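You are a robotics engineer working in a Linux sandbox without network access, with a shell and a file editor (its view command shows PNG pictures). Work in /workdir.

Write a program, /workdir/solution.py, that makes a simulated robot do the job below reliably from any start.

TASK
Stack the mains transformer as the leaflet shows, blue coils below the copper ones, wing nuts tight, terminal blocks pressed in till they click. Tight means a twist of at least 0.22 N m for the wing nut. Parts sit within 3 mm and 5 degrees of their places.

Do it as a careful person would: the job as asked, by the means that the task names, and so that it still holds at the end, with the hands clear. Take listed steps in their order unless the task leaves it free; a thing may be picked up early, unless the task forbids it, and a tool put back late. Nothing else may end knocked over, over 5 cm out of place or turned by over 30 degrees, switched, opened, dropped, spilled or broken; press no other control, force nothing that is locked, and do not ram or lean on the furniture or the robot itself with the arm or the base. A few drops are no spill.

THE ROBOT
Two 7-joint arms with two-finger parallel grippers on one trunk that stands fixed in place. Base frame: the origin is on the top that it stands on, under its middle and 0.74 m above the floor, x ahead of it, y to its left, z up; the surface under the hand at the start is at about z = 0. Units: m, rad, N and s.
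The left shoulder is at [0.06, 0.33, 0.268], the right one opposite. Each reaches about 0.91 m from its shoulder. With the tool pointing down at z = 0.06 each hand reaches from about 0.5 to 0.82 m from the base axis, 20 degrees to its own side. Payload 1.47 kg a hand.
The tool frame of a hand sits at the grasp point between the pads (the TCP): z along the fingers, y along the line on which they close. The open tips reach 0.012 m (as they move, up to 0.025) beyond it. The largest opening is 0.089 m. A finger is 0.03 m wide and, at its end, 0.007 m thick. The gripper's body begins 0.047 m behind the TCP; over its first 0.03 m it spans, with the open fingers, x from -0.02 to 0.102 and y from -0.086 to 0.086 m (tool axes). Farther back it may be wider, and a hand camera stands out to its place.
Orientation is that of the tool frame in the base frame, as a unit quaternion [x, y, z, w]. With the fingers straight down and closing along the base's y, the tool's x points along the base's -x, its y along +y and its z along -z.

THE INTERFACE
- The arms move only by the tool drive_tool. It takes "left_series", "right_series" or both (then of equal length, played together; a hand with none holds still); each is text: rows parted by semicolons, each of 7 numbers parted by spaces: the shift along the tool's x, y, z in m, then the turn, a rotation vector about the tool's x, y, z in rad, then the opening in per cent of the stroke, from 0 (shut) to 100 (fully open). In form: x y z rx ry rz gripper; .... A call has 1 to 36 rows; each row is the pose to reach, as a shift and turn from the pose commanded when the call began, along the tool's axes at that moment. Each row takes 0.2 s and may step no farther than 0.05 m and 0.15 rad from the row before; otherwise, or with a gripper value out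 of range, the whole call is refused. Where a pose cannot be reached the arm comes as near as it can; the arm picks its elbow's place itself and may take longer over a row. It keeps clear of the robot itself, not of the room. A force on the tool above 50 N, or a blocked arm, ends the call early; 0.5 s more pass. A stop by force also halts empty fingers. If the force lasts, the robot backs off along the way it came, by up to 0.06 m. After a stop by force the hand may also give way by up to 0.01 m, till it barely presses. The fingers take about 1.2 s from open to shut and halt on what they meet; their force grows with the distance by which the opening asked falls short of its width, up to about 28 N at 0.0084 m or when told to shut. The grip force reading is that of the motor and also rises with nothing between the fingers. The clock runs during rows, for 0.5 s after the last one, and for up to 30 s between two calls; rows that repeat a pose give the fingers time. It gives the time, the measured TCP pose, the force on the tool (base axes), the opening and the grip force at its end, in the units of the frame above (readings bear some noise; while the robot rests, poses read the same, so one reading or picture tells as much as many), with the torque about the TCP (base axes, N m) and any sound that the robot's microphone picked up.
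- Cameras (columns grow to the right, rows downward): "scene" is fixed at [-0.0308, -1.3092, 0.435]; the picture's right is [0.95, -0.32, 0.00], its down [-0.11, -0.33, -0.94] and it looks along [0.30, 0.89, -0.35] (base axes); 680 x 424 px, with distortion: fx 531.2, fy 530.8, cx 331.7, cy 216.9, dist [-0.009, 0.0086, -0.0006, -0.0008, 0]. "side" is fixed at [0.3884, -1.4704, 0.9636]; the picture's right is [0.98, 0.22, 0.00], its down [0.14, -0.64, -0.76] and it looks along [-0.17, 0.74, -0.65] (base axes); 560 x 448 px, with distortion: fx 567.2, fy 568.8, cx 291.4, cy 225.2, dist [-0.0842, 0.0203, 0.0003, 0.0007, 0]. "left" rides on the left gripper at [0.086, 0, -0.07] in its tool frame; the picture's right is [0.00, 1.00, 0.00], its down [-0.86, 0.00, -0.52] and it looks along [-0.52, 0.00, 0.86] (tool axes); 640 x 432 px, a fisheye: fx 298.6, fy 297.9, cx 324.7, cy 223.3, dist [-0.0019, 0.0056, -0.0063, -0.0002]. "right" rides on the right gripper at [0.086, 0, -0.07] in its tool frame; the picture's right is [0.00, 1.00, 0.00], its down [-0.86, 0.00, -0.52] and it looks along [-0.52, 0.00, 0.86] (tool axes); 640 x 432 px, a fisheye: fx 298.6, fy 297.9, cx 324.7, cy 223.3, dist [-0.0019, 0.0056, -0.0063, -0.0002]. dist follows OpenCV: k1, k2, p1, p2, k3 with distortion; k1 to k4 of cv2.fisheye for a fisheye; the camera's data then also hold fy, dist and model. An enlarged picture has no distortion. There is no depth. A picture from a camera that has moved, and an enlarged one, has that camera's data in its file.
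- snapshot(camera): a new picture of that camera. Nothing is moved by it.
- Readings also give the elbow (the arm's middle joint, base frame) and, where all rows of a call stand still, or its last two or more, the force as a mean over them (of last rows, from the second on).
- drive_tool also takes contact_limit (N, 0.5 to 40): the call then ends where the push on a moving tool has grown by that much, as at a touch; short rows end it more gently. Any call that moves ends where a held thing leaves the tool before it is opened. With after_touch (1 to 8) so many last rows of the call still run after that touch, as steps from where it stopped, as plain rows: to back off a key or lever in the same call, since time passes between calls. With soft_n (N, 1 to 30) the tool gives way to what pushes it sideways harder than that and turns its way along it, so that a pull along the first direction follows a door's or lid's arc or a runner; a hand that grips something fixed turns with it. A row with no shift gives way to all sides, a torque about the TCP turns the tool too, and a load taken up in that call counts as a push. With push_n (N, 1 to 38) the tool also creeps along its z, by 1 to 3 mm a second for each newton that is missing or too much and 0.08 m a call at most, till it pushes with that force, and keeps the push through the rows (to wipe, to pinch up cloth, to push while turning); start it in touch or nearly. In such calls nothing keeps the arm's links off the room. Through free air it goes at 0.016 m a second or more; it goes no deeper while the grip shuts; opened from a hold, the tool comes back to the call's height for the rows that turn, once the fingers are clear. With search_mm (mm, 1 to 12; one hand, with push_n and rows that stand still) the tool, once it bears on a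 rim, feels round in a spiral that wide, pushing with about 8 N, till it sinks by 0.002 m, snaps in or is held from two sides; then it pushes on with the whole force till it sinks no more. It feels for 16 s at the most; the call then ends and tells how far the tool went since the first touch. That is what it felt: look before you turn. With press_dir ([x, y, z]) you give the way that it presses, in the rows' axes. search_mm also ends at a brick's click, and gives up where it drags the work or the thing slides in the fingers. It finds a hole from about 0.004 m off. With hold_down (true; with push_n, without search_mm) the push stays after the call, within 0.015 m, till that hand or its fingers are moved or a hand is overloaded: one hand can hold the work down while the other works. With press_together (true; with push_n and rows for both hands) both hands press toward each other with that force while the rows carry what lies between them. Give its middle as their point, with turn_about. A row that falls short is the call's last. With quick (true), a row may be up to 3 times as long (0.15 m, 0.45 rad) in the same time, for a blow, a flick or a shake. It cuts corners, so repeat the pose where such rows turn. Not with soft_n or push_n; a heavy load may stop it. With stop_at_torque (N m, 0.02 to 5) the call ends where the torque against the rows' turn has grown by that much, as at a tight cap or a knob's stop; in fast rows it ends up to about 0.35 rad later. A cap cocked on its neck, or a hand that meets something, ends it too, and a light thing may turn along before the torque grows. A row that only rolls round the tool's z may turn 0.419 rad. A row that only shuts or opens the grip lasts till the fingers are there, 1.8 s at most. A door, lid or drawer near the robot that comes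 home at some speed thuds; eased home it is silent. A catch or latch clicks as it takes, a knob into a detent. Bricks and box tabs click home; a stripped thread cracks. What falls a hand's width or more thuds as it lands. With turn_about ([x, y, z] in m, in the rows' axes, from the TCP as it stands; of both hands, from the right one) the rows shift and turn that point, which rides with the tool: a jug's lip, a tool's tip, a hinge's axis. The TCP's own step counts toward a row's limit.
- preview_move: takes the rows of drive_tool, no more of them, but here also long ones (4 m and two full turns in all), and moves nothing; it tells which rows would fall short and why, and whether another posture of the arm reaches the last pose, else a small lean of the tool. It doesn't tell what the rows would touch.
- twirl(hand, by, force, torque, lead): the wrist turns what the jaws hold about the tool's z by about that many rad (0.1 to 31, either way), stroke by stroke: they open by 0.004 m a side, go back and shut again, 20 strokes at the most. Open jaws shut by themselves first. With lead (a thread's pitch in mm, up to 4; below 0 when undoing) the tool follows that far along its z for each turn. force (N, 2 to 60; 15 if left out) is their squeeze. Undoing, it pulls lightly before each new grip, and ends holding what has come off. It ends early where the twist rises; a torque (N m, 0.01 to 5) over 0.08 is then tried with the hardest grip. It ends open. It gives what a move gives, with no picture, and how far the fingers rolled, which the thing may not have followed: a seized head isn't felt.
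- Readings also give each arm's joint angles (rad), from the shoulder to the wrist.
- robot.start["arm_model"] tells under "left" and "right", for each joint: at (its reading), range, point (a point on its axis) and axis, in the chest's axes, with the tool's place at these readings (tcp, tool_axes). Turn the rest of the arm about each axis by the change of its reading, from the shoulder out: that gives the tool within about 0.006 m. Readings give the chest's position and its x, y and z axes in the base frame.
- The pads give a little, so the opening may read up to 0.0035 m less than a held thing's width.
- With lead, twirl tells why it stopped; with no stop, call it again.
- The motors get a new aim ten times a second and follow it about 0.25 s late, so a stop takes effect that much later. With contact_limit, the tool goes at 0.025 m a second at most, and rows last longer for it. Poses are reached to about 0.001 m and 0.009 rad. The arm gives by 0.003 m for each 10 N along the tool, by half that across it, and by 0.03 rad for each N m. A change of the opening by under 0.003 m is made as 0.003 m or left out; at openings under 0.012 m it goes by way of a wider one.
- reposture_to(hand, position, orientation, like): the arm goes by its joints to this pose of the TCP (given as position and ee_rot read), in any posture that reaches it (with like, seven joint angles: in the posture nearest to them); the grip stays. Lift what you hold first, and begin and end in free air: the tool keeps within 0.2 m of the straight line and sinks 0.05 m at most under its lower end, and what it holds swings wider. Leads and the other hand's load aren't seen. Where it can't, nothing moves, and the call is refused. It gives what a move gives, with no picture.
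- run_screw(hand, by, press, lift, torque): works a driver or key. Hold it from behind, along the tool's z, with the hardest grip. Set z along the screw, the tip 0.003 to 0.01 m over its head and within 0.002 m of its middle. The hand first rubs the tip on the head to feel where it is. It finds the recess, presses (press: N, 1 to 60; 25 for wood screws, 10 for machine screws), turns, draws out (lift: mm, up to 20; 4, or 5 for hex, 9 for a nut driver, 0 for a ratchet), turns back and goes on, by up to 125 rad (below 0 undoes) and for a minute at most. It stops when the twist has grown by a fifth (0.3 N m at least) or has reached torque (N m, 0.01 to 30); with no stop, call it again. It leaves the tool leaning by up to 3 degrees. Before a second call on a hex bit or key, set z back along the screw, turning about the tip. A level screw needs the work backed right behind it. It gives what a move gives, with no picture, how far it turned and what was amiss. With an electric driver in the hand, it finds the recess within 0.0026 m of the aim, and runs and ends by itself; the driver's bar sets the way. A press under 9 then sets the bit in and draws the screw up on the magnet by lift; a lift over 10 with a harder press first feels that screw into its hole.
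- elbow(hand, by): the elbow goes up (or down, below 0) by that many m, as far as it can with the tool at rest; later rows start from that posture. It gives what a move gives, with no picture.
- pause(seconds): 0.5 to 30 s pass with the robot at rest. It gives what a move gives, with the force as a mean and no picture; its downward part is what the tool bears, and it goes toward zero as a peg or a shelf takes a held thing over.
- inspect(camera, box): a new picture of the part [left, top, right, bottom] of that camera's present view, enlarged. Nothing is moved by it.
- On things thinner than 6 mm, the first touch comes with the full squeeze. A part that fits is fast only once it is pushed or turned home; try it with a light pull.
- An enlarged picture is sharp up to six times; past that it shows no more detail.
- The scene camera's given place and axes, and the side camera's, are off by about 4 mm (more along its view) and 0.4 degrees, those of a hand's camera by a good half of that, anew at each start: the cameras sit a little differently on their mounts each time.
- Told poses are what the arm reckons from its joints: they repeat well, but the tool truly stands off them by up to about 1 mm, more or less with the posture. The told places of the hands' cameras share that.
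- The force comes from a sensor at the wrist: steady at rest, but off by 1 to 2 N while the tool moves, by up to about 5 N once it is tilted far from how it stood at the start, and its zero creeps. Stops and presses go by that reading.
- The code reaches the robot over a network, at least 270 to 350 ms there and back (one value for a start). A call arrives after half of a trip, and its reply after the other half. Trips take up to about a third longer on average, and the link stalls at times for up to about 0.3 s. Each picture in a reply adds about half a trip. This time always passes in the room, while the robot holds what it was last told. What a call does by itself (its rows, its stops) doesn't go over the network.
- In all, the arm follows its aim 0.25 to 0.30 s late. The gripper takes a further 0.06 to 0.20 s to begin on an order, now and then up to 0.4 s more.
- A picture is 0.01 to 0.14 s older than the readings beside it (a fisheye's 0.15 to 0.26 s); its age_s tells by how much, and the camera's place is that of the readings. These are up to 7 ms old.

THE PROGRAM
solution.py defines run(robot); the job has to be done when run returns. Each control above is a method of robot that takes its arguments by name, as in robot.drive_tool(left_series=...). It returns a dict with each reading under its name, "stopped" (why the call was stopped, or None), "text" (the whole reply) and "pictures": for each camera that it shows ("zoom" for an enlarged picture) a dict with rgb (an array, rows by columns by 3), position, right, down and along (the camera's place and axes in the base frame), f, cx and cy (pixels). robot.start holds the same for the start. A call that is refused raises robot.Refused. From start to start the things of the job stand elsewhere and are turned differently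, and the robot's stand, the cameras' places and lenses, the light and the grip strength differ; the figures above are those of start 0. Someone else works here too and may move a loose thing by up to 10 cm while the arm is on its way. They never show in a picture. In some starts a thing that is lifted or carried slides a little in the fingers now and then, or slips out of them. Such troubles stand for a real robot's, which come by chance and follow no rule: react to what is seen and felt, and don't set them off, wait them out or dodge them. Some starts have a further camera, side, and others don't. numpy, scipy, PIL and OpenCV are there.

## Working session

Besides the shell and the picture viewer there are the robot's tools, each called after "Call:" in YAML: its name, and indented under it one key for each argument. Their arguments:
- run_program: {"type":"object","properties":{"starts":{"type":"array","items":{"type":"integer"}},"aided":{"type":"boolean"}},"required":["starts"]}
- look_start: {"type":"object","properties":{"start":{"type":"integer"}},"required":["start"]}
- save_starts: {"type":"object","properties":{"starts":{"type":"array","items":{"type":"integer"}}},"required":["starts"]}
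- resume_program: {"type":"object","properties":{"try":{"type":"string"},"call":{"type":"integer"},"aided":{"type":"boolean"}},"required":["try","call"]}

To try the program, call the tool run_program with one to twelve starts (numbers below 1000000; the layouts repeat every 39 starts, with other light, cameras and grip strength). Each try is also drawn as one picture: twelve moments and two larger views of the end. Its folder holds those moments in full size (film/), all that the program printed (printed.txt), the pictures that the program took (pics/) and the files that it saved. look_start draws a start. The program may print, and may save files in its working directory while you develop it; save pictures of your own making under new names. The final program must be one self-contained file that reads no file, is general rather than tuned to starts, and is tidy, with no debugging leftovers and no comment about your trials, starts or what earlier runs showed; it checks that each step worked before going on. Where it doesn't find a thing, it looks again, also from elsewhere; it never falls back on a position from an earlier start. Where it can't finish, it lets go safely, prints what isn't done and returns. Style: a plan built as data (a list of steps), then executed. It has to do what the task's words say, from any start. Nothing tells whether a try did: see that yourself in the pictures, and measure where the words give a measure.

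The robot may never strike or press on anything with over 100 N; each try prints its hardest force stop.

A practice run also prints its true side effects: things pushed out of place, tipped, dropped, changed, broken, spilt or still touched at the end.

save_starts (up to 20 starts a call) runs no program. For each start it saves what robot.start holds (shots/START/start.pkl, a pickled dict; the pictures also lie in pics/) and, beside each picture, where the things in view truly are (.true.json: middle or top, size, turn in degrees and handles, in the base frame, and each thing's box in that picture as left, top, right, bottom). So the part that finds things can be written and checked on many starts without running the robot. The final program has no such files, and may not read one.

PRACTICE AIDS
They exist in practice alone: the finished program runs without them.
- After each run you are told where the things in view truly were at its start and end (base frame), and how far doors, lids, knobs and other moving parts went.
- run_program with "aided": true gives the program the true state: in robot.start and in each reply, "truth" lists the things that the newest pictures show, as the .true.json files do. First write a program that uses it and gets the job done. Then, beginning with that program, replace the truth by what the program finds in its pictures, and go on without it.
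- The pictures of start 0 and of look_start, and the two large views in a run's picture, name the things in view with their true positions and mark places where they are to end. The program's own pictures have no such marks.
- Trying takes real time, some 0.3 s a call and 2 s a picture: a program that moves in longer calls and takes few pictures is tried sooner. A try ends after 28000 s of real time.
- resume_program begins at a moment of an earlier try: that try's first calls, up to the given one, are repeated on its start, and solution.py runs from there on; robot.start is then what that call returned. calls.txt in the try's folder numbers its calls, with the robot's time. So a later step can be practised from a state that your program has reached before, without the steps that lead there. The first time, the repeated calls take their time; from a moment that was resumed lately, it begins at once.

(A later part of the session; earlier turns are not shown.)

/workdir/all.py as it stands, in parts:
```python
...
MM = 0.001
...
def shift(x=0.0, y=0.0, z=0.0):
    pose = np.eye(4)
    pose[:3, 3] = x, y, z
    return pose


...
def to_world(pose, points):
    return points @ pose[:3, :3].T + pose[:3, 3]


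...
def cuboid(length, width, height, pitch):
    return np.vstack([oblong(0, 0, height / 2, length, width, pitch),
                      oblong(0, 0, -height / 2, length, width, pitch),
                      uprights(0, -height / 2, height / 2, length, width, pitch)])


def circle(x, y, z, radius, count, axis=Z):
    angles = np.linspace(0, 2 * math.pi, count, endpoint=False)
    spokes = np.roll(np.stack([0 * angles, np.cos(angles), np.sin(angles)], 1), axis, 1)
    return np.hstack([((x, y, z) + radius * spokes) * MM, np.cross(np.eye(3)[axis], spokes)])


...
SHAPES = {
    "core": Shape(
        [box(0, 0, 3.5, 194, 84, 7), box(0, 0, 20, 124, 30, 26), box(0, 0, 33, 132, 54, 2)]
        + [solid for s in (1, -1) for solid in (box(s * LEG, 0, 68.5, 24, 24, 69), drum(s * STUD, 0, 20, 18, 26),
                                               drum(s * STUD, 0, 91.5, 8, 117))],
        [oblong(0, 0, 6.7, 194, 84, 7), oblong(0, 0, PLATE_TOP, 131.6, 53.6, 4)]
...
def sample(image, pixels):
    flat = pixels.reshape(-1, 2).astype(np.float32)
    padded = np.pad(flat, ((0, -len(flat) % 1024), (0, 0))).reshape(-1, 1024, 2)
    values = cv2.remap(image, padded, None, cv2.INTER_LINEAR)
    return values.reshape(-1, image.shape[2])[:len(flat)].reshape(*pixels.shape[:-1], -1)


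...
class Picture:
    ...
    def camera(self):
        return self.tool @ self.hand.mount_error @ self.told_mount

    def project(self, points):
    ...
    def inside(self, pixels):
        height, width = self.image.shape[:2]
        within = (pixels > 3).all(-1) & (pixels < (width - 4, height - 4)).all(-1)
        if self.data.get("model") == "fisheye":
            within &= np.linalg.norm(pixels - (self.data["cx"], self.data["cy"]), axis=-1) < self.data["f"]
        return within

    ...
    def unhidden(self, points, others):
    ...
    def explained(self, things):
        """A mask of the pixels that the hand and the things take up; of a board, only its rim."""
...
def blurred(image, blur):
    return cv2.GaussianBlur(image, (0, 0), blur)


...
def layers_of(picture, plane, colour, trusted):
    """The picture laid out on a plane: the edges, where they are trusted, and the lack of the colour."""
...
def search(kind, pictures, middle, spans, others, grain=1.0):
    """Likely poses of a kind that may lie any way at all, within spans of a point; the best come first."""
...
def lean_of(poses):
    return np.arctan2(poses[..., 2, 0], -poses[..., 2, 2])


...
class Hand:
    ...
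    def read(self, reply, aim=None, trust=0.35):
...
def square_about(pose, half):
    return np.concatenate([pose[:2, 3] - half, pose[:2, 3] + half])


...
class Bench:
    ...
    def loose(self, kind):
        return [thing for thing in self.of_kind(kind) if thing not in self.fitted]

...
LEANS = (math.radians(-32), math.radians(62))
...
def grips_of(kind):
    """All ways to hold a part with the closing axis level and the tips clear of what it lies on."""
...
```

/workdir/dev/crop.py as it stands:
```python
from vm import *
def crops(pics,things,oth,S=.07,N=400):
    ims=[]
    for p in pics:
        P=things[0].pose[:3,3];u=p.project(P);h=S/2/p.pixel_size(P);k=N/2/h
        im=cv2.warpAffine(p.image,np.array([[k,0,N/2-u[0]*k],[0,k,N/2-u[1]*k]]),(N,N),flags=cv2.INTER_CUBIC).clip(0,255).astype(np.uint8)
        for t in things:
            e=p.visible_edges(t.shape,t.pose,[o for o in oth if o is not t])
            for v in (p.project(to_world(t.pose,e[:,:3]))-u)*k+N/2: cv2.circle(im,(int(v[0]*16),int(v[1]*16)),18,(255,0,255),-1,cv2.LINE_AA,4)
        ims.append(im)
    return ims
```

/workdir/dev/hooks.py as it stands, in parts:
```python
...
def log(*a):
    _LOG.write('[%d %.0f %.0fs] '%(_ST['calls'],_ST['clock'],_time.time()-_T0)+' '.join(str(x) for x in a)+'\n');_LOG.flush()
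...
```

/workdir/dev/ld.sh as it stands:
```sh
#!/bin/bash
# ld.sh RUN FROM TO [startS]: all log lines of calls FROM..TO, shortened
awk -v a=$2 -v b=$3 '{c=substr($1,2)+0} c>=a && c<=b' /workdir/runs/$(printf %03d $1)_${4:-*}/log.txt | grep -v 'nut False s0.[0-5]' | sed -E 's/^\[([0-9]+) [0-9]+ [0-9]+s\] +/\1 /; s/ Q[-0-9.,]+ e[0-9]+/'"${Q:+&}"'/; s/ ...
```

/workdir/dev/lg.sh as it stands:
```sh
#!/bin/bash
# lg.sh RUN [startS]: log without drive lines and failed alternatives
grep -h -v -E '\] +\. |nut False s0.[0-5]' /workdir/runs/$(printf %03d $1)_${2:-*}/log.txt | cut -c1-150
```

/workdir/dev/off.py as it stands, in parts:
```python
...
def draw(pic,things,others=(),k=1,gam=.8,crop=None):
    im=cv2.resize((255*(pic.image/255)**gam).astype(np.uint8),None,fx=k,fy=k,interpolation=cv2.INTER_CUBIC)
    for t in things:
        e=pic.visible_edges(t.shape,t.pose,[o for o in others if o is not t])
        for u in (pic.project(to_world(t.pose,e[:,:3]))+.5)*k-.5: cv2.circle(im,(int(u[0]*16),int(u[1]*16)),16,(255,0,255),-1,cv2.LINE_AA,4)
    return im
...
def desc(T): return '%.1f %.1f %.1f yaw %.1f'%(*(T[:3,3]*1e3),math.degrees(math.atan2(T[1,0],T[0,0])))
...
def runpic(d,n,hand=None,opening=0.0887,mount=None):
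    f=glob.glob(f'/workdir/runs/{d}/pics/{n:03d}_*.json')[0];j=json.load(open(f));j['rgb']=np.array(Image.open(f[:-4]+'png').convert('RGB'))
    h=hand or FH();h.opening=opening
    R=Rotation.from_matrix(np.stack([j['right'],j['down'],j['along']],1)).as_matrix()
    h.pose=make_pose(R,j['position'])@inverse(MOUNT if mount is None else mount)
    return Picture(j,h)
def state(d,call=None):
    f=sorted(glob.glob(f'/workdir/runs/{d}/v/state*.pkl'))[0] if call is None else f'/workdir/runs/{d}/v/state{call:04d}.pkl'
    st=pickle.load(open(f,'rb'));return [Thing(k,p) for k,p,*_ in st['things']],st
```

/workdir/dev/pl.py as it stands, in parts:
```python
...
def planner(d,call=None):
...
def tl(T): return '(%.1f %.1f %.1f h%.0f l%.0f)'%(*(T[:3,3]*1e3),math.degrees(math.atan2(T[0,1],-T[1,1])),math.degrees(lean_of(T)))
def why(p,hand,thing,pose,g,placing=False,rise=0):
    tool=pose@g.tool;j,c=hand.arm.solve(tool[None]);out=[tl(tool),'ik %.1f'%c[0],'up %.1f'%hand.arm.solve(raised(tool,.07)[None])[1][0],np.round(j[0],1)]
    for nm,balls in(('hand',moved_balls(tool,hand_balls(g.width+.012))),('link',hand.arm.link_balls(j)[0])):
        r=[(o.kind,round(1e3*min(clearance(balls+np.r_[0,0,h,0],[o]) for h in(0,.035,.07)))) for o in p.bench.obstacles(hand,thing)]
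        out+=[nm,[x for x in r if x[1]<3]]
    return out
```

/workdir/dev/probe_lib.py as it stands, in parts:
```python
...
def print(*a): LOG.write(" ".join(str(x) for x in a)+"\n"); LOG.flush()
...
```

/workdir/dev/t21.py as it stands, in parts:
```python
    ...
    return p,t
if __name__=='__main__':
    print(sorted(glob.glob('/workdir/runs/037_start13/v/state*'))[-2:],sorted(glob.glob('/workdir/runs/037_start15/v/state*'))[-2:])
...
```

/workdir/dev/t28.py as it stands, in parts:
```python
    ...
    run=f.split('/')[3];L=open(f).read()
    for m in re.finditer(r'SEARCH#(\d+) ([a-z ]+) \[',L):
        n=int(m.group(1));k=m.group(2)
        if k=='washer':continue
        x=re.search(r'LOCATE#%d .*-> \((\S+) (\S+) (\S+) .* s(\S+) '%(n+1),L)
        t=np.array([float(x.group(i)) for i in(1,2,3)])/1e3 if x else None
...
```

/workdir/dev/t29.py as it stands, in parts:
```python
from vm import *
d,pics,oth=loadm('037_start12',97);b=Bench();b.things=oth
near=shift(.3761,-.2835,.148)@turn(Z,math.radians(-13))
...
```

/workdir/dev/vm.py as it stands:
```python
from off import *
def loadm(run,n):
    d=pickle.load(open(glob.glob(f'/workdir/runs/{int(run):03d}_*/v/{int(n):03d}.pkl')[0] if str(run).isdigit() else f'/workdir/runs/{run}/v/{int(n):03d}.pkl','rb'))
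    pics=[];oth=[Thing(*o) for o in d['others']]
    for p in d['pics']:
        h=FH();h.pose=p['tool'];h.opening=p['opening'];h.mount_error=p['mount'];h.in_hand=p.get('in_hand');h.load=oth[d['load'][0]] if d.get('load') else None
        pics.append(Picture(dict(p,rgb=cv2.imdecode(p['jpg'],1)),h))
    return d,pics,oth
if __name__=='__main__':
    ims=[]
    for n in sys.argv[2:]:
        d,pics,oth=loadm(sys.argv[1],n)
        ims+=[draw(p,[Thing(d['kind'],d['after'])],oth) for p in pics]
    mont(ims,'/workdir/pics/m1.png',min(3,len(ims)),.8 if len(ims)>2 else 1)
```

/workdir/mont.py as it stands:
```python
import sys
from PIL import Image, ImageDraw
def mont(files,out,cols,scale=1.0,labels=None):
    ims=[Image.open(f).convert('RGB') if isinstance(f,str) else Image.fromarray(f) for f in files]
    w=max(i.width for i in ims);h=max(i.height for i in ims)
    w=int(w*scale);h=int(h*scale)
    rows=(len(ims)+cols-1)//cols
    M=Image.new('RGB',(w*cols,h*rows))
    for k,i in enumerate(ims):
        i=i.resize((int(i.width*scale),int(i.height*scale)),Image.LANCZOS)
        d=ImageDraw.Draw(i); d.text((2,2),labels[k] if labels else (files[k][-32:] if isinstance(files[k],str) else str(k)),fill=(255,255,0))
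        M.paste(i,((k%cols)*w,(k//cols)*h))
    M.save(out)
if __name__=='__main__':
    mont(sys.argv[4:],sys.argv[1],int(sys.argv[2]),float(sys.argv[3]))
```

```bash
cd /workdir; bash dev/lg.sh 38 start16 | grep -E "LEG copper" | cut -c1-170; W=200 bash dev/ld.sh 38 350 358 start16; cat > dev/t33.py <<'E'
exec(open('/workdir/dev/pl.py').read())
p,st=planner('038_start16',412);t=min(p.bench.loose('copper coil'),key=lambda t:t.pose[0,3])
seen=set()
for g in grips_of(t.kind):
    tool=t.pose@g.tool
    if abs(tool[2,1])<.12 and LEANS[0]-.03<lean_of(tool)<LEANS[1]+.03:
        k=tl(tool).split('h')[1]
        if k in seen: continue
        seen.add(k)
        for h in p.hands:
            w=why(p,h,t,t.pose,g)
            if 'inf' not in w[1]: print(h.name[0],*w)
E
python3 dev/t33.py | cut -c1-200
```

```text
[348 834 799s] LEG copper coil (40.6 -104.8 14.0 y36.7 t0.0) left w66 (51.7 -107.8 41.0 h165 l45) -> (151.1 -189.0 41.0 h-165 l45) stop 28.2s
[412 1019 911s] LEG copper coil (36.8 -109.3 14.0 y51.1 t0.0) left w64 (39.3 -110.0 29.4 h165 l45) -> (142.5 -192.7 29.4 h165 l45) stop 9.2s
350 . l 33  (51.7 -107.2 110.9 h165 l45) op 78.1 g0 F [-0.3, -0.3, 0.0] Tz -0.03  
351 measure#43 copper coil True s1.14 (37.4 -107.7 14.0 y35.9 t0.0) moved [-3.26 -2.89  0.02] 0.8deg
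352 . l 2  (48.4 -110.8 85.5 h164 l45) op 78.1 g0 F [0.0, -0.5, 0.0] Tz -0.03  
353 . l 15 {'cl': 3} (48.7 -110.6 45.0 h164 l45) op 78.1 g0 F [-0.4, -0.8, -0.1] Tz -0.08  
354 . l 5 {'cl': 2} (48.5 -110.5 41.2 h164 l45) op 78.1 g0 F [-0.4, -0.6, -0.1] Tz -0.06  
355 . l 2  (49.7 -112.2 43.9 h164 l45) op 55.5 g24 F [0.6, -2.0, 6.8] Tz -0.13  
356 . l 2  (48.8 -110.3 81.1 h164 l45) op 17.0 g1 F [-0.7, -0.8, 0.3] Tz -0.1 stop 2 (left): the held thing left the tool; the commanded pose is now the measured one 
357 . l 2  (48.6 -110.2 81.3 h164 l45) op 0.0 g22 F [-0.5, -1.0, -0.1] Tz -0.1  
357 TROUBLE in take : the copper coil slipped from the fingers
357 > seek
r (33.0 -106.3 28.4 h141 l-30) ik 0.0 up 0.0 [ 1.9 -0.  -0.   2.7 -0.3  0.9 -0.3] hand [('robot', -73)] link [('robot', -26)]
l (33.0 -106.3 28.4 h141 l-30) ik 0.3 up 0.2 [ 1.8  0.2 -0.   2.5 -1.2  0.5 -1. ] hand [('robot', -73)] link [('robot', -70)]
r (34.1 -107.2 26.9 h141 l-15) ik 0.3 up 0.2 [ 1.8 -0.2 -0.   2.9 -0.3  0.6 -0.4] hand [('robot', -36)] link []
l (34.1 -107.2 26.9 h141 l-15) ik 0.2 up 0.1 [ 1.7  0.2 -0.   2.5 -0.6  0.4 -1.6] hand [('robot', -36)] link [('robot', -44)]
l (36.8 -109.3 23.6 h141 l-0) ik 0.1 up 0.1 [ 1.6  0.3  0.   2.4 -0.   0.5 -2.2] hand [('robot', -9)] link [('robot', -28)]
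l (39.5 -111.5 26.9 h141 l15) ik 0.2 up 0.2 [ 1.5  0.4  0.   2.2  0.3  0.8 -2.5] hand [('parked arm', -13)] link []
l (40.5 -112.4 28.4 h141 l30) ik 0.2 up 0.2 [ 1.4  0.5  0.   2.   0.4  1.1 -2.6] hand [('parked arm', -34)] link []
l (41.0 -112.7 27.9 h141 l45) ik 0.3 up 0.3 [ 1.4  0.7  0.   1.8  0.5  1.4 -2.7] hand [('parked arm', -33)] link [('parked arm', -9)]
l (41.5 -113.2 25.6 h141 l60) ik 0.4 up 0.3 [ 1.3  0.9  0.   1.5  0.5  1.7 -2.7] hand [('room', 2), ('parked arm', -21)] link [('parked arm', -9)]
l (40.5 -112.4 28.4 h-39 l-30) ik 0.0 up 0.0 [1.4 0.5 0.  2.  0.4 1.1 0.5] hand [('parked arm', -34)] link []
l (39.5 -111.5 26.9 h-39 l-15) ik 0.0 up 0.0 [1.5 0.4 0.  2.2 0.3 0.8 0.6] hand [('parked arm', -13)] link []
l (36.8 -109.3 23.6 h-39 l-0) ik 0.0 up 0.0 [ 1.6  0.3  0.   2.4 -0.   0.5  0.9] hand [] link [('robot', -28)]
r (34.1 -107.2 26.9 h-39 l15) ik 0.5 up 0.4 [ 1.8 -0.2 -0.   2.9 -0.3  0.6  2.7] hand [('robot', -36)] link []
l (34.1 -107.2 26.9 h-39 l15) ik 0.2 up 0.1 [ 1.7  0.2 -0.   2.5 -0.6  0.4  1.6] hand [('robot', -36)] link [('robot', -44)]
r (33.0 -106.3 28.4 h-39 l30) ik 0.7 up 0.5 [ 1.9 -0.  -0.   2.7 -0.3  0.9  2.9] hand [('robot', -73)] link [('robot', -26)]
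l (33.0 -106.3 28.4 h-39 l30) ik 0.5 up 0.3 [ 1.8  0.2 -0.   2.5 -1.2  0.5  2.2] hand [('robot', -73)] link [('robot', -70)]
r (32.6 -106.0 27.9 h-39 l45) ik 0.8 up 0.7 [ 2.   0.2 -0.   2.5 -0.4  1.1  3. ] hand [('robot', -44)] link [('robot', -65)]
l (32.6 -106.0 27.9 h-39 l45) ik 0.7 up 0.5 [ 1.9  0.3 -0.   2.5 -1.5  0.7  2.6] hand [('robot', -44)] link [('robot', -101)]
l (32.0 -105.5 25.6 h-39 l60) ik 1.0 up 0.7 [ 2.1  0.4 -0.   2.4 -1.6  1.   2.8] hand [('robot', -57), ('room', 2)] link [('robot', -61)]
l (33.7 -113.1 28.4 h-129 l-30) ik 0.0 up 0.0 [ 1.8  0.6 -0.   1.9 -0.3  1.2 -0.3] hand [('parked arm', -34)] link [('robot', -36)]
l (34.6 -112.0 26.9 h-129 l-15) ik 0.0 up 0.0 [ 1.7  0.4 -0.   2.1 -0.2  0.8 -0.4] hand [('parked arm', -13)] link [('robot', -22)]
l (36.8 -109.3 23.6 h-129 l-0) ik 0.0 up 0.0 [ 1.6  0.3  0.   2.4 -0.   0.5 -0.6] hand [] link [('robot', -28)]
r (38.9 -106.6 26.9 h-129 l15) ik 0.5 up 0.4 [ 1.6 -0.2  0.   2.9  0.3  0.6 -2.7] hand [('robot', -3)] link []
l (38.9 -106.6 26.9 h-129 l15) ik 0.1 up 0.1 [ 1.6  0.2  0.   2.5  0.6  0.2 -1.2] hand [('robot', -3)] link [('robot', -41)]
r (39.8 -105.6 28.4 h-129 l30) ik 0.7 up 0.5 [ 1.4 -0.   0.   2.7  0.3  0.9 -2.9] hand [('robot', -13)] link []
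l (39.8 -105.6 28.4 h-129 l30) ik 0.7 up 0.3 [ 1.6  0.2  0.   2.5  1.6  0.3 -2.2] hand [('robot', -13)] link [('robot', -34)]
r (40.2 -105.1 27.9 h-129 l45) ik 0.8 up 0.7 [ 1.3  0.2  0.   2.5  0.4  1.1 -3. ] hand [('robot', -28)] link []
l (40.2 -105.1 27.9 h-129 l45) ik 1.0 up 0.8 [ 1.4  0.2  0.   2.5  2.   0.6 -2.7] hand [('robot', -28)] link []
l (40.6 -104.6 25.6 h-129 l60) ik 1.6 up 1.0 [ 1.3  0.3  0.   2.6  2.1  0.9 -2.9] hand [('robot', -39), ('room', 2)] link []
r (39.8 -105.6 28.4 h51 l-30) ik 0.0 up 0.0 [ 1.4 -0.   0.   2.7  0.3  0.9  0.3] hand [('robot', -11)] link []
l (39.8 -105.6 28.4 h51 l-30) ik 0.5 up 0.3 [1.6 0.2 0.  2.5 1.6 0.3 1. ] hand [('robot', -11)] link [('robot', -34)]
r (38.9 -106.6 26.9 h51 l-15) ik 0.3 up 0.2 [ 1.6 -0.2  0.   2.9  0.3  0.6  0.4] hand [('robot', -1)] link []
l (38.9 -106.6 26.9 h51 l-15) ik 0.2 up 0.2 [1.6 0.2 0.  2.5 0.6 0.2 1.9] hand [('robot', -1)] link [('robot', -41)]
l (36.8 -109.3 23.6 h51 l-0) ik 0.2 up 0.2 [ 1.6  0.3  0.   2.4 -0.   0.5  2.5] hand [('robot', -15)] link [('robot', -28)]
l (34.6 -112.0 26.9 h51 l15) ik 0.3 up 0.2 [ 1.7  0.4 -0.   2.1 -0.2  0.8  2.7] hand [('parked arm', -13)] link [('robot', -22)]
l (33.7 -113.1 28.4 h51 l30) ik 0.5 up 0.4 [ 1.8  0.6 -0.   1.9 -0.3  1.2  2.8] hand [('parked arm', -34)] link [('robot', -36)]
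l (33.4 -113.6 27.9 h51 l45) ik 0.6 up 0.5 [ 1.8  0.8 -0.   1.6 -0.3  1.5  2.8] hand [('parked arm', -34)] link [('robot', -47), ('parked arm', -18)]
l (32.9 -114.1 25.6 h51 l60) ik 0.6 up 0.5 [ 1.8  1.  -0.   1.3 -0.4  1.9  2.8] hand [('room', 2), ('parked arm', -22)] link [('robot', -13), ('parked arm', -17)]
```

```bash
cd /workdir; cat runs/0[23]*/log.txt | grep -oE "(would|will) (meet|touch)[a-z' ]+" | sort | uniq -c | sort -rn | head; grep -h "would meet" runs/0[23]*/log.txt | grep -v "other arm" | cut -c1-260 | shuf -n 6 --random-source=all.py; ls dev | tr '\n' ' '
```

```text
     48 would meet the other arm
      5 would meet the robot's body
[554 1253 1234s]   preview: right hand would fall short: row 3, 4, 5 ... right hand would fall short: row 3, 4, 5, 6 (row 3: the arm would meet the robot's body; short by 0.028 m and 0.017 rad; another posture of the arm reaches the last pose)
[553 1253 1233s]   preview: right hand would fall short: row 3, 4, 5 ... right hand would fall short: row 3, 4, 5, 6 (row 3: the arm would meet the robot's body; short by 0.027 m and 0.035 rad; another posture of the arm reaches the last pose)
[185 362 261s]   preview: right hand would fall short: row 10, 11, 12, 13, 14, 15, 16, 17, 18, 19, 20, 21 (row 10: the arm would meet the robot's body; short by 0.0 m and 0.052 rad; another posture of the arm reaches the last pose)
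[551 1253 1233s]   preview: right hand would fall short: row 2, 4, 5 ... right hand would fall short: row 2, 4, 5, 6 (row 2: the arm would meet the robot's body; short by 0.025 m and 0.017 rad; another posture of the arm reaches the last pose)
[184 362 260s]   preview: right hand would fall short: row 9, 10, 11, 12, 13, 14, 15, 16, 17, 18, 19, 20, 21 (row 9: the arm would meet the robot's body; short by 0.06 m and 0.244 rad; another posture of the arm reaches the last pose)
around.py bench0.pkl bench13.pkl bench3.pkl bench4.pkl bench6.pkl bench7.pkl bench8.pkl bench9.pkl cal1.npy crop.py drops.py exp_nut.py few.py hooks.py ld.sh lg.sh m1.py meas.py off.py pl.py probe_lib.py ps.py rect.py sub.py t1.py t10.py t11.py t12.py t13.py t14.py t15.py t16.py t17.py t2.py t20.py t21.py t22.py t23.pkl t23.py t24.py t25.py t26.py t27.py t28.py t29.py t3.py t30.py t31.py t32.py t33.py t4.py t5.py t6.py t7.py t8.py t9.py vl.sh vm.py x1.py x2.py x3.py x4.py x5.py 
```

View /workdir/runs/038_start16/film/06_504s.png

```text
The path /workdir/runs/038_start16/film/06_504s.png does not exist. Please provide a valid path.
```

```bash
cd /workdir; ls runs/038_start16/film; python3 mont.py pics/m1.png 2 1 runs/038_start16/film/0[89]* runs/038_start16/film/10* runs/038_start16/pics/000_scene.png
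```

```text
00_0s.png
01_33s.png
02_89s.png
03_117s.png
04_209s.png
05_284s.png
06_400s.png
07_499s.png
08_689s.png
09_851s.png
10_1112s.png
11_1182s.png
```

View /workdir/pics/m1.png

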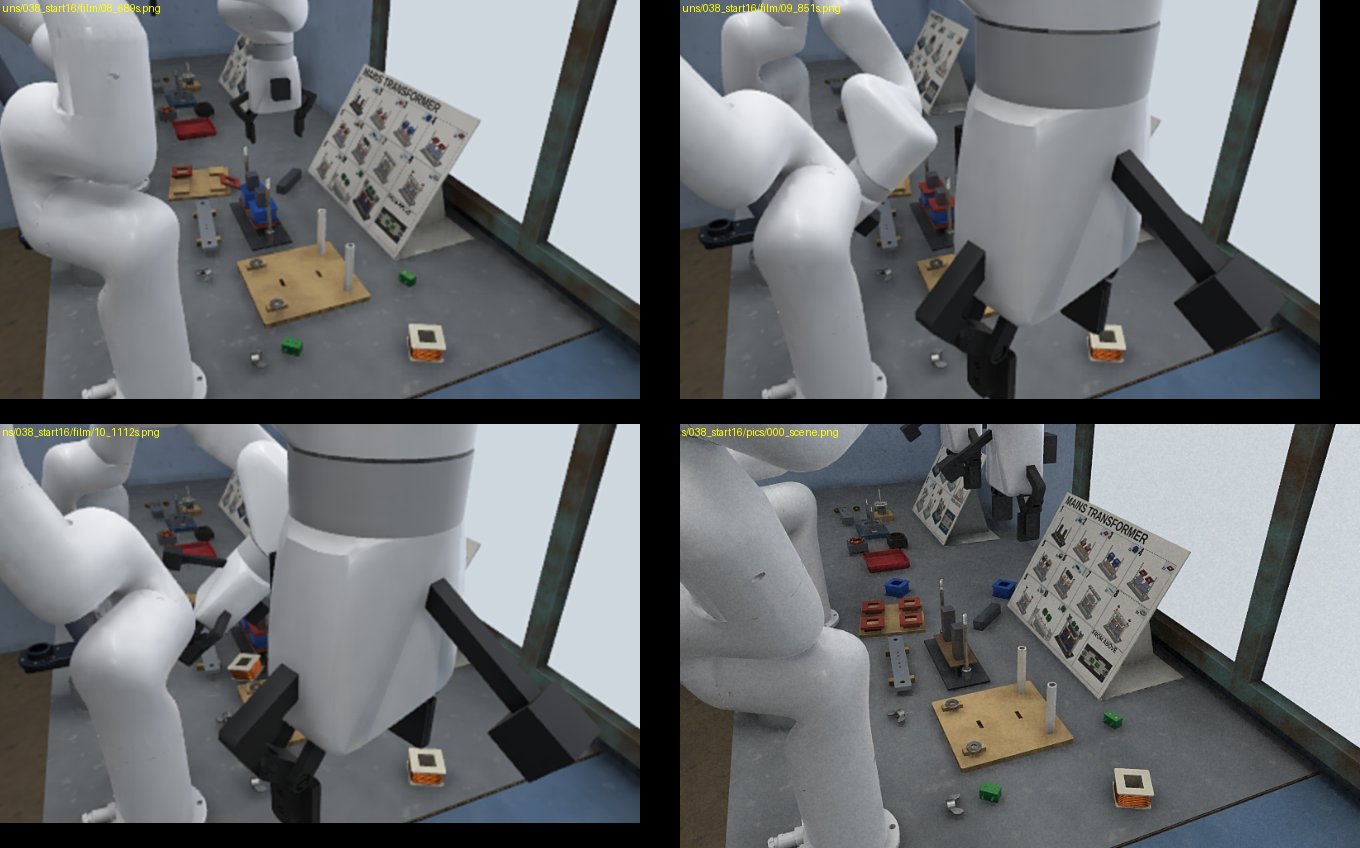

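```bash
cd /workdir; cat > dev/t34.py <<'E'
from off import *
ims=[]
d='038_start16'
for f in sorted(glob.glob(f'/workdir/runs/{d}/pics/*_*.json'))+sorted(glob.glob('/workdir/runs/038_start13/pics/0*_*.json')):
    n=int(f.split('/')[-1].split('_')[0])
    if n==0 or not(f.endswith('left.json') or f.endswith('right.json')): continue
    p=runpic(f.split('/')[3],n);P=np.array([0.03,0,.06]);u=p.project(P)
    if not p.unhidden(P[None],[])[0] or np.linalg.norm(p.camera[:2,3])>.45: continue
    im=cv2.resize(p.image,None,fx=3,fy=3,interpolation=cv2.INTER_CUBIC).clip(0,255).astype(np.uint8)
    E=np.vstack([to_world(shift(-.01,0,.058),cuboid(190,70,116,4)[:,:3])]+[circle(30-z/4,0,z,26,20)[:,:3] for z in range(140,400,60)])
    for v in p.project(E)*3+1: cv2.circle(im,(int(v[0]),int(v[1])),1,(255,0,255),-1)
    im=np.pad(im,((400,400),(400,400),(0,0)));c=(u*3+400).astype(int);ims.append(im[c[1]-250:c[1]+250,c[0]-250:c[0]+250])
print(len(ims));mont(ims[:6],'/workdir/pics/m1.png',3,1)
E
python3 dev/t34.py
```

```text
10
```

View /workdir/pics/m1.png

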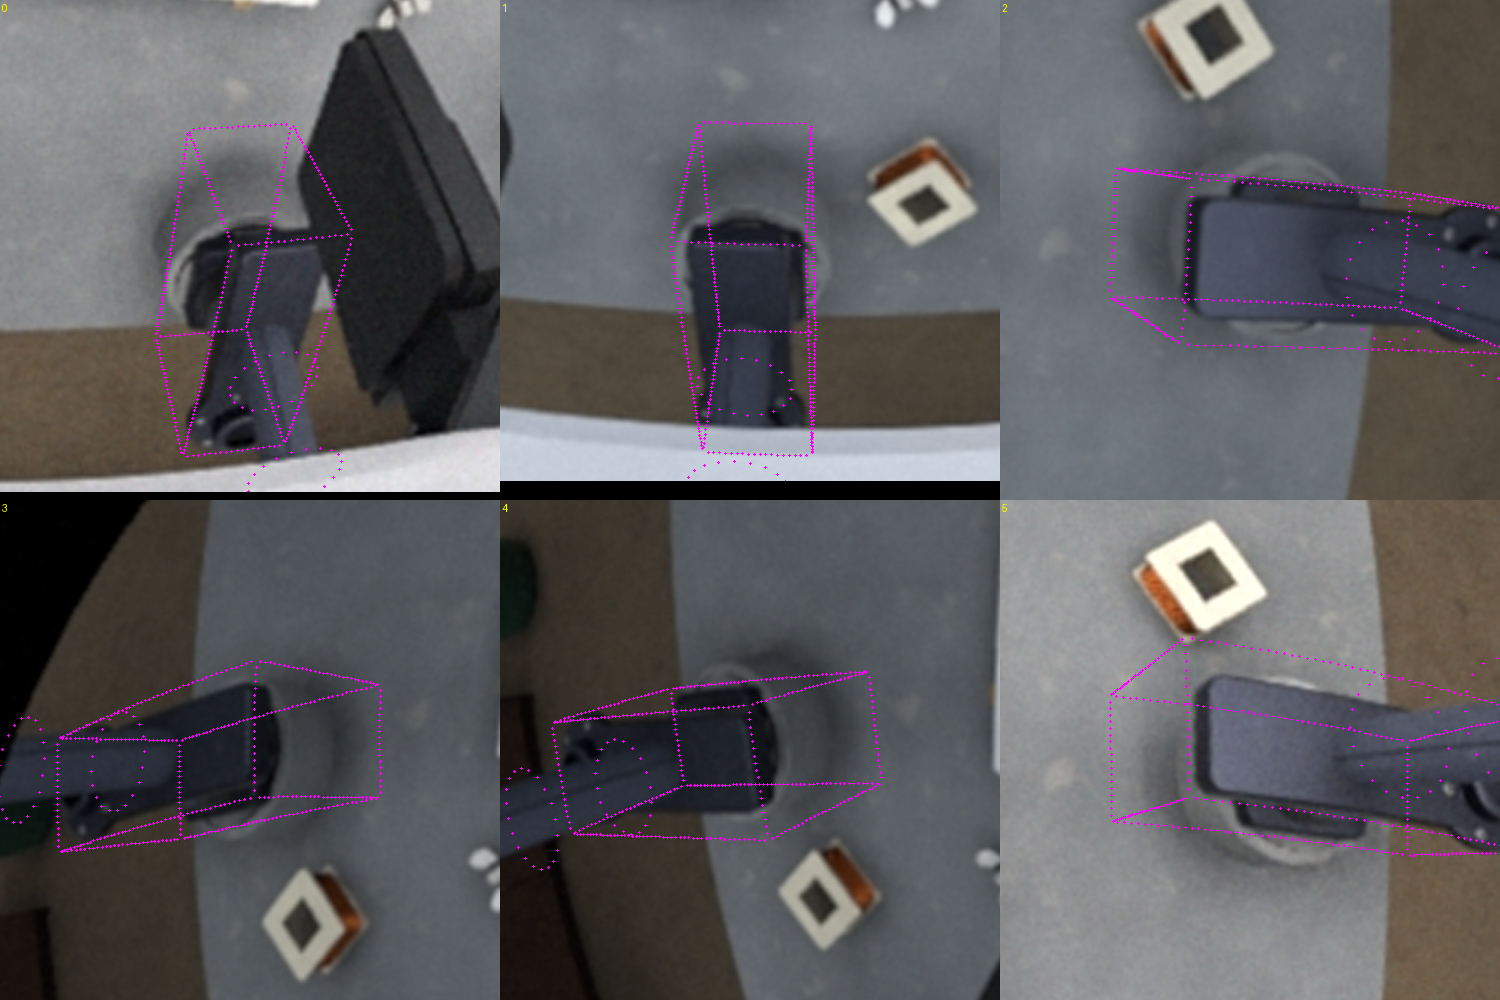

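```bash
cd /workdir; cp -r src src_038; cat dev/sub.py; cat > dev/t35.py <<'E'
from crop import *
import re,multiprocessing as mp
def spots(kind,pictures,area,others):
    shape=SHAPES[kind];cell=float(np.clip(shape.radius/16,1.3*MM,3*MM));blur=0.45*min(shape.radius,50*MM)/cell
    xs,ys=(np.arange(area[k],area[k+2],cell) for k in (X,Y))
    planes=np.stack(np.meshgrid(xs,ys,np.arange(0.01,0.16,0.02)),-1).transpose(2,0,1,3)
    total,count=np.zeros((2,*planes.shape[:3]))
    for picture in pictures:
        trusted=1-picture.explained(others)
        for k,plane in enumerate(planes):
            layers=layers_of(picture,plane,shape.colour,trusted)
            e=layers[...,:2]
            pix=picture.project(plane)
            seen=picture.inside(pix)*sample(trusted,pix)[...,0]
            crowd=blurred(np.hypot(*e.transpose(2,0,1)),blur)-np.linalg.norm(blurred(e,blur),axis=2)
            col=blurred((1+layers[...,2])*seen.astype(np.float32),blur*.7)
            total[k]+=np.sqrt(np.maximum(crowd,0)*col);count[k]+=blurred(seen.astype(np.float32),blur)
    best=total/(count+0.7)
    while best.max()>0:
        peak=np.unravel_index(best.argmax(),best.shape);s=best.max()
        best[np.linalg.norm((planes-planes[peak])*(1,1,.4),axis=-1)<max(shape.radius,.025)]=-1
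        yield planes[peak],s
cases=[]
for f in sorted(glob.glob('/workdir/runs/03[5678]*/log.txt')):
    run=f.split('/')[3];L=open(f).read()
    for m in re.finditer(r'SEARCH#(\d+) ([a-z ]+) \[',L):
        n=int(m.group(1));k=m.group(2)
        x=re.search(r'LOCATE#%d .*-> \((\S+) (\S+) (\S+) .* s(\S+) '%(n+1),L)
        t=np.array([float(x.group(i)) for i in(1,2,3)])/1e3 if x and float(x.group(4))>.6 else None
        if (run,n)==('037_start12',97): t=np.array([.377,-.283,.149])
        if (run,n)==('038_start15',101): t=np.array([.261,-.322,.017])
        if run=='038_start4': t=np.array([.1476,-.08,.01]) if n in(28,47) else None
        if t is not None: cases.append((run,n,k,t))
def one(c):
    run,n,k,t=c;d,pics,oth=loadm(run,n);t0=time.time()
    g=list(itertools.islice(spots(k,pics,square_about(d['before'],.2),oth),8))
    return '%s#%d %-11s %3.0fs z%.0f '%(run[1:].replace('_start','.'),n,k,time.time()-t0,t[2]*1e3)+' '.join(('*%.0f/%.0f:'%(1e3*np.linalg.norm((p-t)[:2]),1e3*(p-t)[2]) if np.linalg.norm((p-t)[:2])<.03 else '')+'%.2f'%s for p,s in g)
if __name__=='__main__':
    for o in mp.Pool(2).imap(one,[c for c in cases if len(sys.argv)<2 or c[2] in sys.argv[1:]]): print(o,flush=True)
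E
python3 dev/t35.py
```

```text
def sub(f,a,b,n=1):
    f=f if '/' in f else __import__('glob').glob(f'/workdir/src/{f}*.py')[0]
    s=open(f).read(); assert a in s,(f,a); open(f,'w').write(s.replace(a,b,n))
def cut(f,a,z,b):
    "replace from the start of a up to (not including) z"
    f=f if '/' in f else __import__('glob').glob(f'/workdir/src/{f}*.py')[0]
    s=open(f).read(); i=s.index(a); j=s.index(z,i+1) if z else len(s); open(f,'w').write(s[:i]+b+s[j:])
35.7#115 nut           2s z9 *2/1:0.73 *20/41:0.56 *24/1:0.42 0.42 *17/101:0.41 0.40 *23/1:0.40 0.39
35.7#125 nut           2s z12 *3/-2:0.68 *17/38:0.54 *23/-2:0.47 0.44 *22/38:0.43 *24/118:0.42 0.42 0.41
35.8#24 blue coil     1s z15 *11/-5:0.52 *20/55:0.45 0.30 0.22 *23/75:0.21 *28/135:0.17 0.16 *27/75:0.15
35.8#28 blue coil     1s z15 *8/15:0.55 *27/75:0.40 *29/-5:0.38 0.28 *15/95:0.26 0.24 0.24 0.21
37.0#8 spacer        1s z3 *14/7:0.55 *21/47:0.47 *27/7:0.36 0.27 0.24 0.20 0.19 *22/127:0.16
37.11#76 sleeve        0s z8 0.54 0.49 0.48 0.44 0.43 0.43 0.42 0.41
37.12#15 blue coil     0s z14 *11/16:0.46 *27/-4:0.35 0.28 0.25 0.24 0.24 *12/96:0.19 0.13
37.12#93 bar           0s z4 0.57 0.52 0.50 0.48 0.44 0.37 0.37 0.36
37.12#97 bar           0s z149 0.57 0.53 0.52 0.46 0.45 0.44 0.42 0.41
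37.13#28 blue coil     1s z14 *13/-4:0.61 *18/56:0.55 *29/16:0.39 0.36 0.35 0.26 0.23 0.22
37.13#90 sleeve        0s z8 0.48 0.48 0.47 0.46 0.46 0.46 0.45 0.45
37.15#43 yoke          0s z12 0.54 0.52 0.48 0.45 0.44 0.42 0.41 0.40
37.2#21 blue coil     1s z14 *14/-4:0.54 *17/56:0.43 *30/36:0.29 0.26 0.24 *18/96:0.20 0.18 0.16
37.2#36 spacer        1s z3 *18/7:0.55 *19/7:0.47 0.39 *29/47:0.35 0.32 0.31 0.27 0.25
37.2#47 copper coil   1s z14 *12/16:0.54 *26/16:0.40 0.39 0.38 *25/76:0.31 0.30 0.29 0.29
37.2#56 copper coil   1s z14 *17/16:0.60 0.58 *21/16:0.58 0.57 0.55 0.54 0.53 0.51
37.4#8 spacer        1s z8 *13/1:0.52 *23/1:0.48 *18/61:0.35 0.35 0.22 0.21 0.21 0.19
37.9#20 blue coil     1s z14 *9/16:0.57 *29/56:0.39 0.36 0.32 *8/116:0.21 0.19 0.19 0.18
37.9#47 copper coil   1s z14 0.58 0.56 *7/36:0.54 0.53 0.52 0.52 0.51 0.49
37.9#111 sleeve        0s z7 0.42 0.38 0.38 0.38 0.38 0.37 0.37 0.37
38.0#98 nut           2s z8 *4/2:0.72 *20/22:0.54 *8/62:0.50 0.41 0.41 0.40 *19/42:0.39 0.38
38.12#3 spacer        1s z20 *16/-10:0.49 *20/-10:0.47 *3/70:0.39 *29/10:0.35 0.33 0.30 0.28 0.25
38.12#32 spacer        1s z10 *13/0:0.53 *15/60:0.35 *27/20:0.27 *22/80:0.26 0.22 0.19 0.16 0.14
38.12#36 spacer        1s z10 *13/0:0.48 *23/0:0.42 *23/60:0.35 *13/80:0.25 0.21 0.21 0.19 0.16
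38.12#90 nut           2s z18 *6/-8:0.60 *19/12:0.55 0.45 0.42 0.39 0.37 0.37 0.37
38.13#3 spacer        1s z3 *15/7:0.52 *21/7:0.43 0.31 0.31 0.31 *20/87:0.26 0.23 0.18
38.13#9 spacer        1s z37 0.00 0.00 0.00 0.00 0.00 0.00 0.00 0.00
38.13#45 spacer        1s z3 *12/7:0.52 *23/7:0.46 *4/87:0.34 0.31 0.27 0.24 0.22 0.19
38.13#80 sleeve        0s z80 0.60 0.49 0.47 0.46 0.45 0.44 0.44 0.44
38.15#18 blue coil     1s z14 *12/16:0.51 *25/-4:0.38 0.28 *22/76:0.27 0.24 *21/96:0.23 0.18 0.14
38.15#22 blue coil     1s z14 *11/16:0.51 *26/-4:0.38 0.29 *23/76:0.27 0.24 *20/96:0.23 0.19 0.14
38.15#36 spacer        1s z13 *15/-3:0.50 *21/-3:0.49 *22/57:0.40 0.38 *14/77:0.28 0.21 0.20 0.19
38.15#101 nut           1s z17 0.50 0.50 *4/-7:0.48 0.46 0.45 0.41 0.41 0.40
38.16#26 spacer        1s z15 *16/-5:0.51 *20/-5:0.50 *29/75:0.32 *27/55:0.25 *30/-5:0.21 *10/75:0.20 0.20 0.17
38.16#44 copper coil   1s z14 *17/16:0.61 *22/16:0.59 *12/96:0.55 0.51 0.50 0.48 *30/96:0.46 0.46
38.18#14 blue coil     1s z14 *10/16:0.53 *28/16:0.39 0.31 *15/96:0.28 0.24 *25/96:0.23 0.15 0.14
38.18#31 spacer        1s z20 *16/10:0.50 *19/-10:0.47 *16/70:0.33 0.32 0.31 *20/90:0.25 0.23 0.19
38.18#63 sleeve        0s z81 0.54 0.51 0.50 0.48 0.47 0.47 0.46 0.44
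38.2#33 copper coil   1s z14 *12/16:0.54 *25/-4:0.45 0.39 0.39 *10/96:0.37 0.35 0.34 0.34
38.4#28 spacer        1s z10 *17/0:0.57 *20/0:0.49 0.47 *27/0:0.46 0.30 0.26 0.23 0.19
38.4#47 spacer        1s z10 *19/0:0.57 *19/0:0.50 *27/0:0.47 0.47 0.29 0.27 0.22 0.18
38.9#3 spacer        1s z20 0.52 0.48 0.39 0.27 0.26 0.24 0.18 0.18
38.9#6 spacer        1s z18 0.52 *13/-8:0.52 0.48 0.39 *13/52:0.35 *28/-8:0.27 0.27 0.26
38.9#18 spacer        1s z3 *12/7:0.52 *24/7:0.46 *23/67:0.39 *12/147:0.27 0.27 0.25 *29/147:0.22 0.17
```

```bash
cd /workdir; for s in 0 2 17; do echo == $s; for c in $(grep "met something" runs/038_start$s/log.txt | sed -E 's/^\[([0-9]+) .*/\1/'); do grep "LEG" runs/038_start$s/log.txt | awk -v c=$c '{k=substr($1,2)+0} k<=c' | tail -1 | cut -c1-170;  W=230 Q=1 bash dev/ld.sh 38 $((c-4)) $c start$s; done; done
```

```text
== 0
[809 1819 1732s] LEG terminal (506.2 -734.1 9.0 y99.7 t0.0) right w28 (507.6 -733.8 25.8 h10 l-0) -> (440.0 -574.7 25.8 h-90 l-0) stop 9.5s
805 . r 6  (379.9 -676.5 78.6 h170 l60) op 42.0 g0 F [0.8, 2.3, 0.5] Tz 0.31 Q-0.6,1.0,-0.1,1.1,-0.4,2.0,2.7 e38  
806 measure#173 board True s1.12 (221.1 -603.0 -0.0 y-100.0 t0.1) moved [ 0.26 -0.11 -0.04] 0.1deg
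808 . r 36  (613.4 -745.6 94.6 h-19 l5) op 38.7 g0 F [0.9, 2.1, 1.5] Tz -0.03 Q-1.0,1.0,0.6,1.1,-0.4,1.1,-0.1 e39 stop 36 (right): the arm was blocked (hand on something outside); the commanded pose is now the meas {'stops so far'
809 . r 3  (619.0 -723.3 93.5 h-37 l3) op 38.7 g0 F [-34.7, 14.5, -5.6] Tz -0.6 Q-0.9,0.9,0.5,1.2,-0.5,1.1,0.3 e41  {'stops so far': 1}
809 TROUBLE in swing : the right arm met something on its way
809 LEG terminal (506.2 -734.1 9.0 y99.7 t0.0) right w28 (507.6 -733.8 25.8 h10 l-0) -> (440.0 -574.7 25.8 h-90 l-0) stop 9.5s
== 2
[817 1876 1751s] LEG terminal (556.5 -214.9 9.0 y39.8 t0.0) right w28 (568.7 -229.6 27.2 h130 l60) -> (383.0 -310.5 37.1 h6 l-30) stop 16.5s
813 . r 7  (348.8 -268.5 81.7 h6 l-30) op 52.1 g0 F [-0.6, 0.5, 0.2] Tz 0.05 Q0.4,0.1,-0.2,2.4,0.1,1.2,0.0 e56  
814 measure#173 board True s1.11 (330.0 -315.8 0.1 y-84.5 t0.2) moved [-0.59 -0.02  0.07] 0.2deg
816 . r 36  (609.7 -297.0 97.2 h133 l21) op 39.9 g0 F [-0.1, 0.3, 0.6] Tz 0.02 Q-0.2,0.6,0.1,1.6,0.2,1.2,-2.4 e48 stop 31 (right): the arm was blocked (hand on something outside); the commanded pose is now the meas {'the right wri
817 . r 2  (638.3 -332.7 94.2 h134 l6) op 39.9 g0 F [0.1, 0.3, 0.0] Tz 0.02 Q-0.1,0.6,0.1,1.6,0.0,1.0,-2.4 e49  {'the right wrist leant on something, up to 18 N': '', 'stops so far': 1}
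817 TROUBLE in swing : the right arm met something on its way
817 LEG terminal (556.5 -214.9 9.0 y39.8 t0.0) right w28 (568.7 -229.6 27.2 h130 l60) -> (383.0 -310.5 37.1 h6 l-30) stop 16.5s
[826 1906 1775s] LEG terminal (556.5 -214.9 9.0 y39.8 t0.0) right w28 (556.3 -214.6 29.0 h-50 l-15) -> (440.0 -84.8 29.0 h90 l-15) stop 14.2s
822 . r 6  (349.3 -268.1 81.4 h6 l-30) op 39.9 g0 F [-0.7, 0.5, 0.2] Tz 0.05 Q0.3,0.1,-0.1,2.4,0.1,1.2,0.1 e55  {'stops so far': 1}
823 measure#174 board True s1.12 (330.0 -315.8 0.1 y-84.5 t0.1) moved [-0.02 -0.04  0.06] 0.1deg
825 . r 36  (606.0 -292.4 99.3 h132 l23) op 39.9 g0 F [0.0, 0.3, 0.5] Tz 0.02 Q-0.2,0.6,0.2,1.6,0.2,1.2,-2.4 e48 stop 32 (right): the arm was blocked; the commanded pose is now the measured one {'the right wrist leant on something
826 . r 2  (625.7 -317.1 98.3 h133 l13) op 39.9 g0 F [0.0, -0.1, -0.2] Tz 0.02 Q-0.2,0.6,0.2,1.6,0.1,1.1,-2.4 e48  {'the right wrist leant on something, up to 5 N': '', 'stops so far': 2}
826 TROUBLE in swing : the right arm met something on its way
826 LEG terminal (556.5 -214.9 9.0 y39.8 t0.0) right w28 (556.3 -214.6 29.0 h-50 l-15) -> (440.0 -84.8 29.0 h90 l-15) stop 14.2s
== 17
[882 2005 1794s] LEG terminal (420.3 -62.4 9.0 y-0.3 t0.0) left w28 (420.4 -43.4 27.2 h-90 l60) -> (304.5 -234.1 37.0 h1 l-30) stop 7.9s
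878 . r 35  (420.2 -42.6 97.1 h-90 l60) op 40.3 g0 F [0.3, 0.6, -0.2] Tz -0.05 Q-1.6,-1.0,2.3,1.4,-0.0,1.7,2.3 e39  
879 measure#149 terminal True s0.83 (420.3 -62.4 9.0 y-0.3 t0.0) moved [-0.02 -0.47 -0.  ] 0.3deg
879 measure#150 terminal False s0.37 (420.3 -61.9 8.0 y0.0 t0.0) moved [0. 0. 0.] 0.0deg
879 measure#151 terminal False s0.44 (420.3 -61.9 9.0 y0.0 t0.0) moved [0. 0. 0.] 0.0deg
879 measure#152 terminal True s0.77 (420.4 -62.4 9.0 y-4.5 t0.0) moved [ 0.14 -0.49 -0.  ] 4.6deg
879 measure#153 terminal True s0.75 (420.3 -62.4 9.0 y179.1 t0.0) moved [ 0.   -0.49 -0.  ] 0.9deg
879 measure#154 terminal True s0.67 (420.2 -62.3 9.0 y-179.7 t0.0) moved [-0.04 -0.36 -0.  ] 0.3deg
879 measure#155 terminal True s0.71 (420.3 -62.6 9.0 y179.6 t0.0) moved [-0.02 -0.62  0.  ] 0.4deg
879 measure#156 terminal False s0.42 (420.3 -61.9 8.0 y-180.0 t0.0) moved [0. 0. 0.] 0.0deg
880 . r 2  (420.2 -44.1 72.6 h-90 l60) op 40.3 g0 F [0.7, 0.7, -0.3] Tz -0.09 Q-1.6,-1.1,2.3,1.4,0.0,1.7,2.3 e38  
881 . r 15 {'cl': 3} (420.7 -43.3 34.1 h-90 l60) op 40.3 g0 F [-0.2, 0.6, 0.4] Tz -0.01 Q-1.6,-1.1,2.3,1.4,0.0,1.6,2.3 e36 stop 15 (right)
882 . r 3  (419.8 -43.2 97.9 h-90 l60) op 40.3 g0 F [0.1, 0.5, -0.3] Tz -0.04 Q-1.6,-1.0,2.3,1.4,-0.0,1.7,2.3 e39  
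882 TROUBLE in take : the fingers met something beside the terminal
882 LEG terminal (420.3 -62.4 9.0 y-0.3 t0.0) left w28 (420.4 -43.4 27.2 h-90 l60) -> (304.5 -234.1 37.0 h1 l-30) stop 7.9s
[954 2178 1886s] LEG terminal (493.3 -259.7 9.0 y68.9 t0.0) right w28 (494.7 -260.3 25.8 h-21 l0) -> (380.7 -400.5 25.8 h60 l-0) stop 9.8s
950 . elbow r  {'hand': 'right', 'by': 0.2} (342.7 -187.0 82.0 h1 l-30) op 40.3 g0 F [-0.3, -0.2, 0.1] Tz -0.03 Q-0.3,0.2,0.7,2.3,0.1,1.2,0.3 e55  {'right hand out of reach, approached as far as the arm can': 'row 1'}
952 . r 36  (530.7 -280.5 98.5 h162 l26) op 40.3 g0 F [0.1, -0.1, 0.3] Tz 0.0 Q-0.6,0.7,0.8,1.7,-0.3,1.4,-2.5 e48  
953 . r 7  (499.8 -270.7 100.1 h160 l46) op 40.3 g0 F [0.3, -0.1, 0.2] Tz -0.03 Q-0.6,0.9,0.8,1.5,-0.2,1.7,-2.5 e43 stop 5 (right): the arm was blocked (hand on something outside); the commanded pose is now the measu {'the right w
954 . r 2  (517.9 -277.4 98.3 h161 l34) op 40.3 g0 F [-0.3, -0.3, -0.2] Tz -0.05 Q-0.6,0.7,0.8,1.6,-0.2,1.5,-2.5 e46  {'hardest press of base, trunk or arm so far': '50 N', 'stops so far': 1}
954 TROUBLE in swing : the right arm met something on its way
954 LEG terminal (493.3 -259.7 9.0 y68.9 t0.0) right w28 (494.7 -260.3 25.8 h-21 l0) -> (380.7 -400.5 25.8 h60 l-0) stop 9.8s
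```

```bash
cd /workdir; cat > dev/t36.py <<'E'
from off import *
ims=[]
for d in sys.argv[1:]:
    things,st=state(d);L=[t for t in things if t.kind=='leaflet'][0];print(d,desc(L.pose),math.degrees(math.atan2(L.pose[1,1],L.pose[0,1]))-90,desc(things[1].pose))
    c=[]
    for f in sorted(glob.glob(f'/workdir/runs/{d}/pics/0[0-3]*_*.json')):
        n=int(f.split('/')[-1].split('_')[0])
        if n==0 or not(f.endswith('left.json') or f.endswith('right.json')): continue
        p=runpic(d,n);c.append((abs(p.camera[1,3]-L.pose[1,3]),p))
    for _,p in sorted(c,key=lambda x:x[0])[:2]: ims.append(draw(p,[L]))
mont(ims,'/workdir/pics/m1.png',2,1)
E
python3 dev/t36.py 038_start0 038_start2 038_start17
```

```text
038_start0 523.7 -316.5 1.0 yaw -2.1 -2.1053997996476568 421.9 -393.2 -0.0 yaw 94.1
038_start2 512.6 50.5 1.0 yaw -4.6 -4.666436568960336 335.3 -24.4 0.0 yaw 89.4
038_start17 479.7 79.5 1.0 yaw 4.1 4.118228389434918 313.5 -21.8 0.0 yaw 88.8
```

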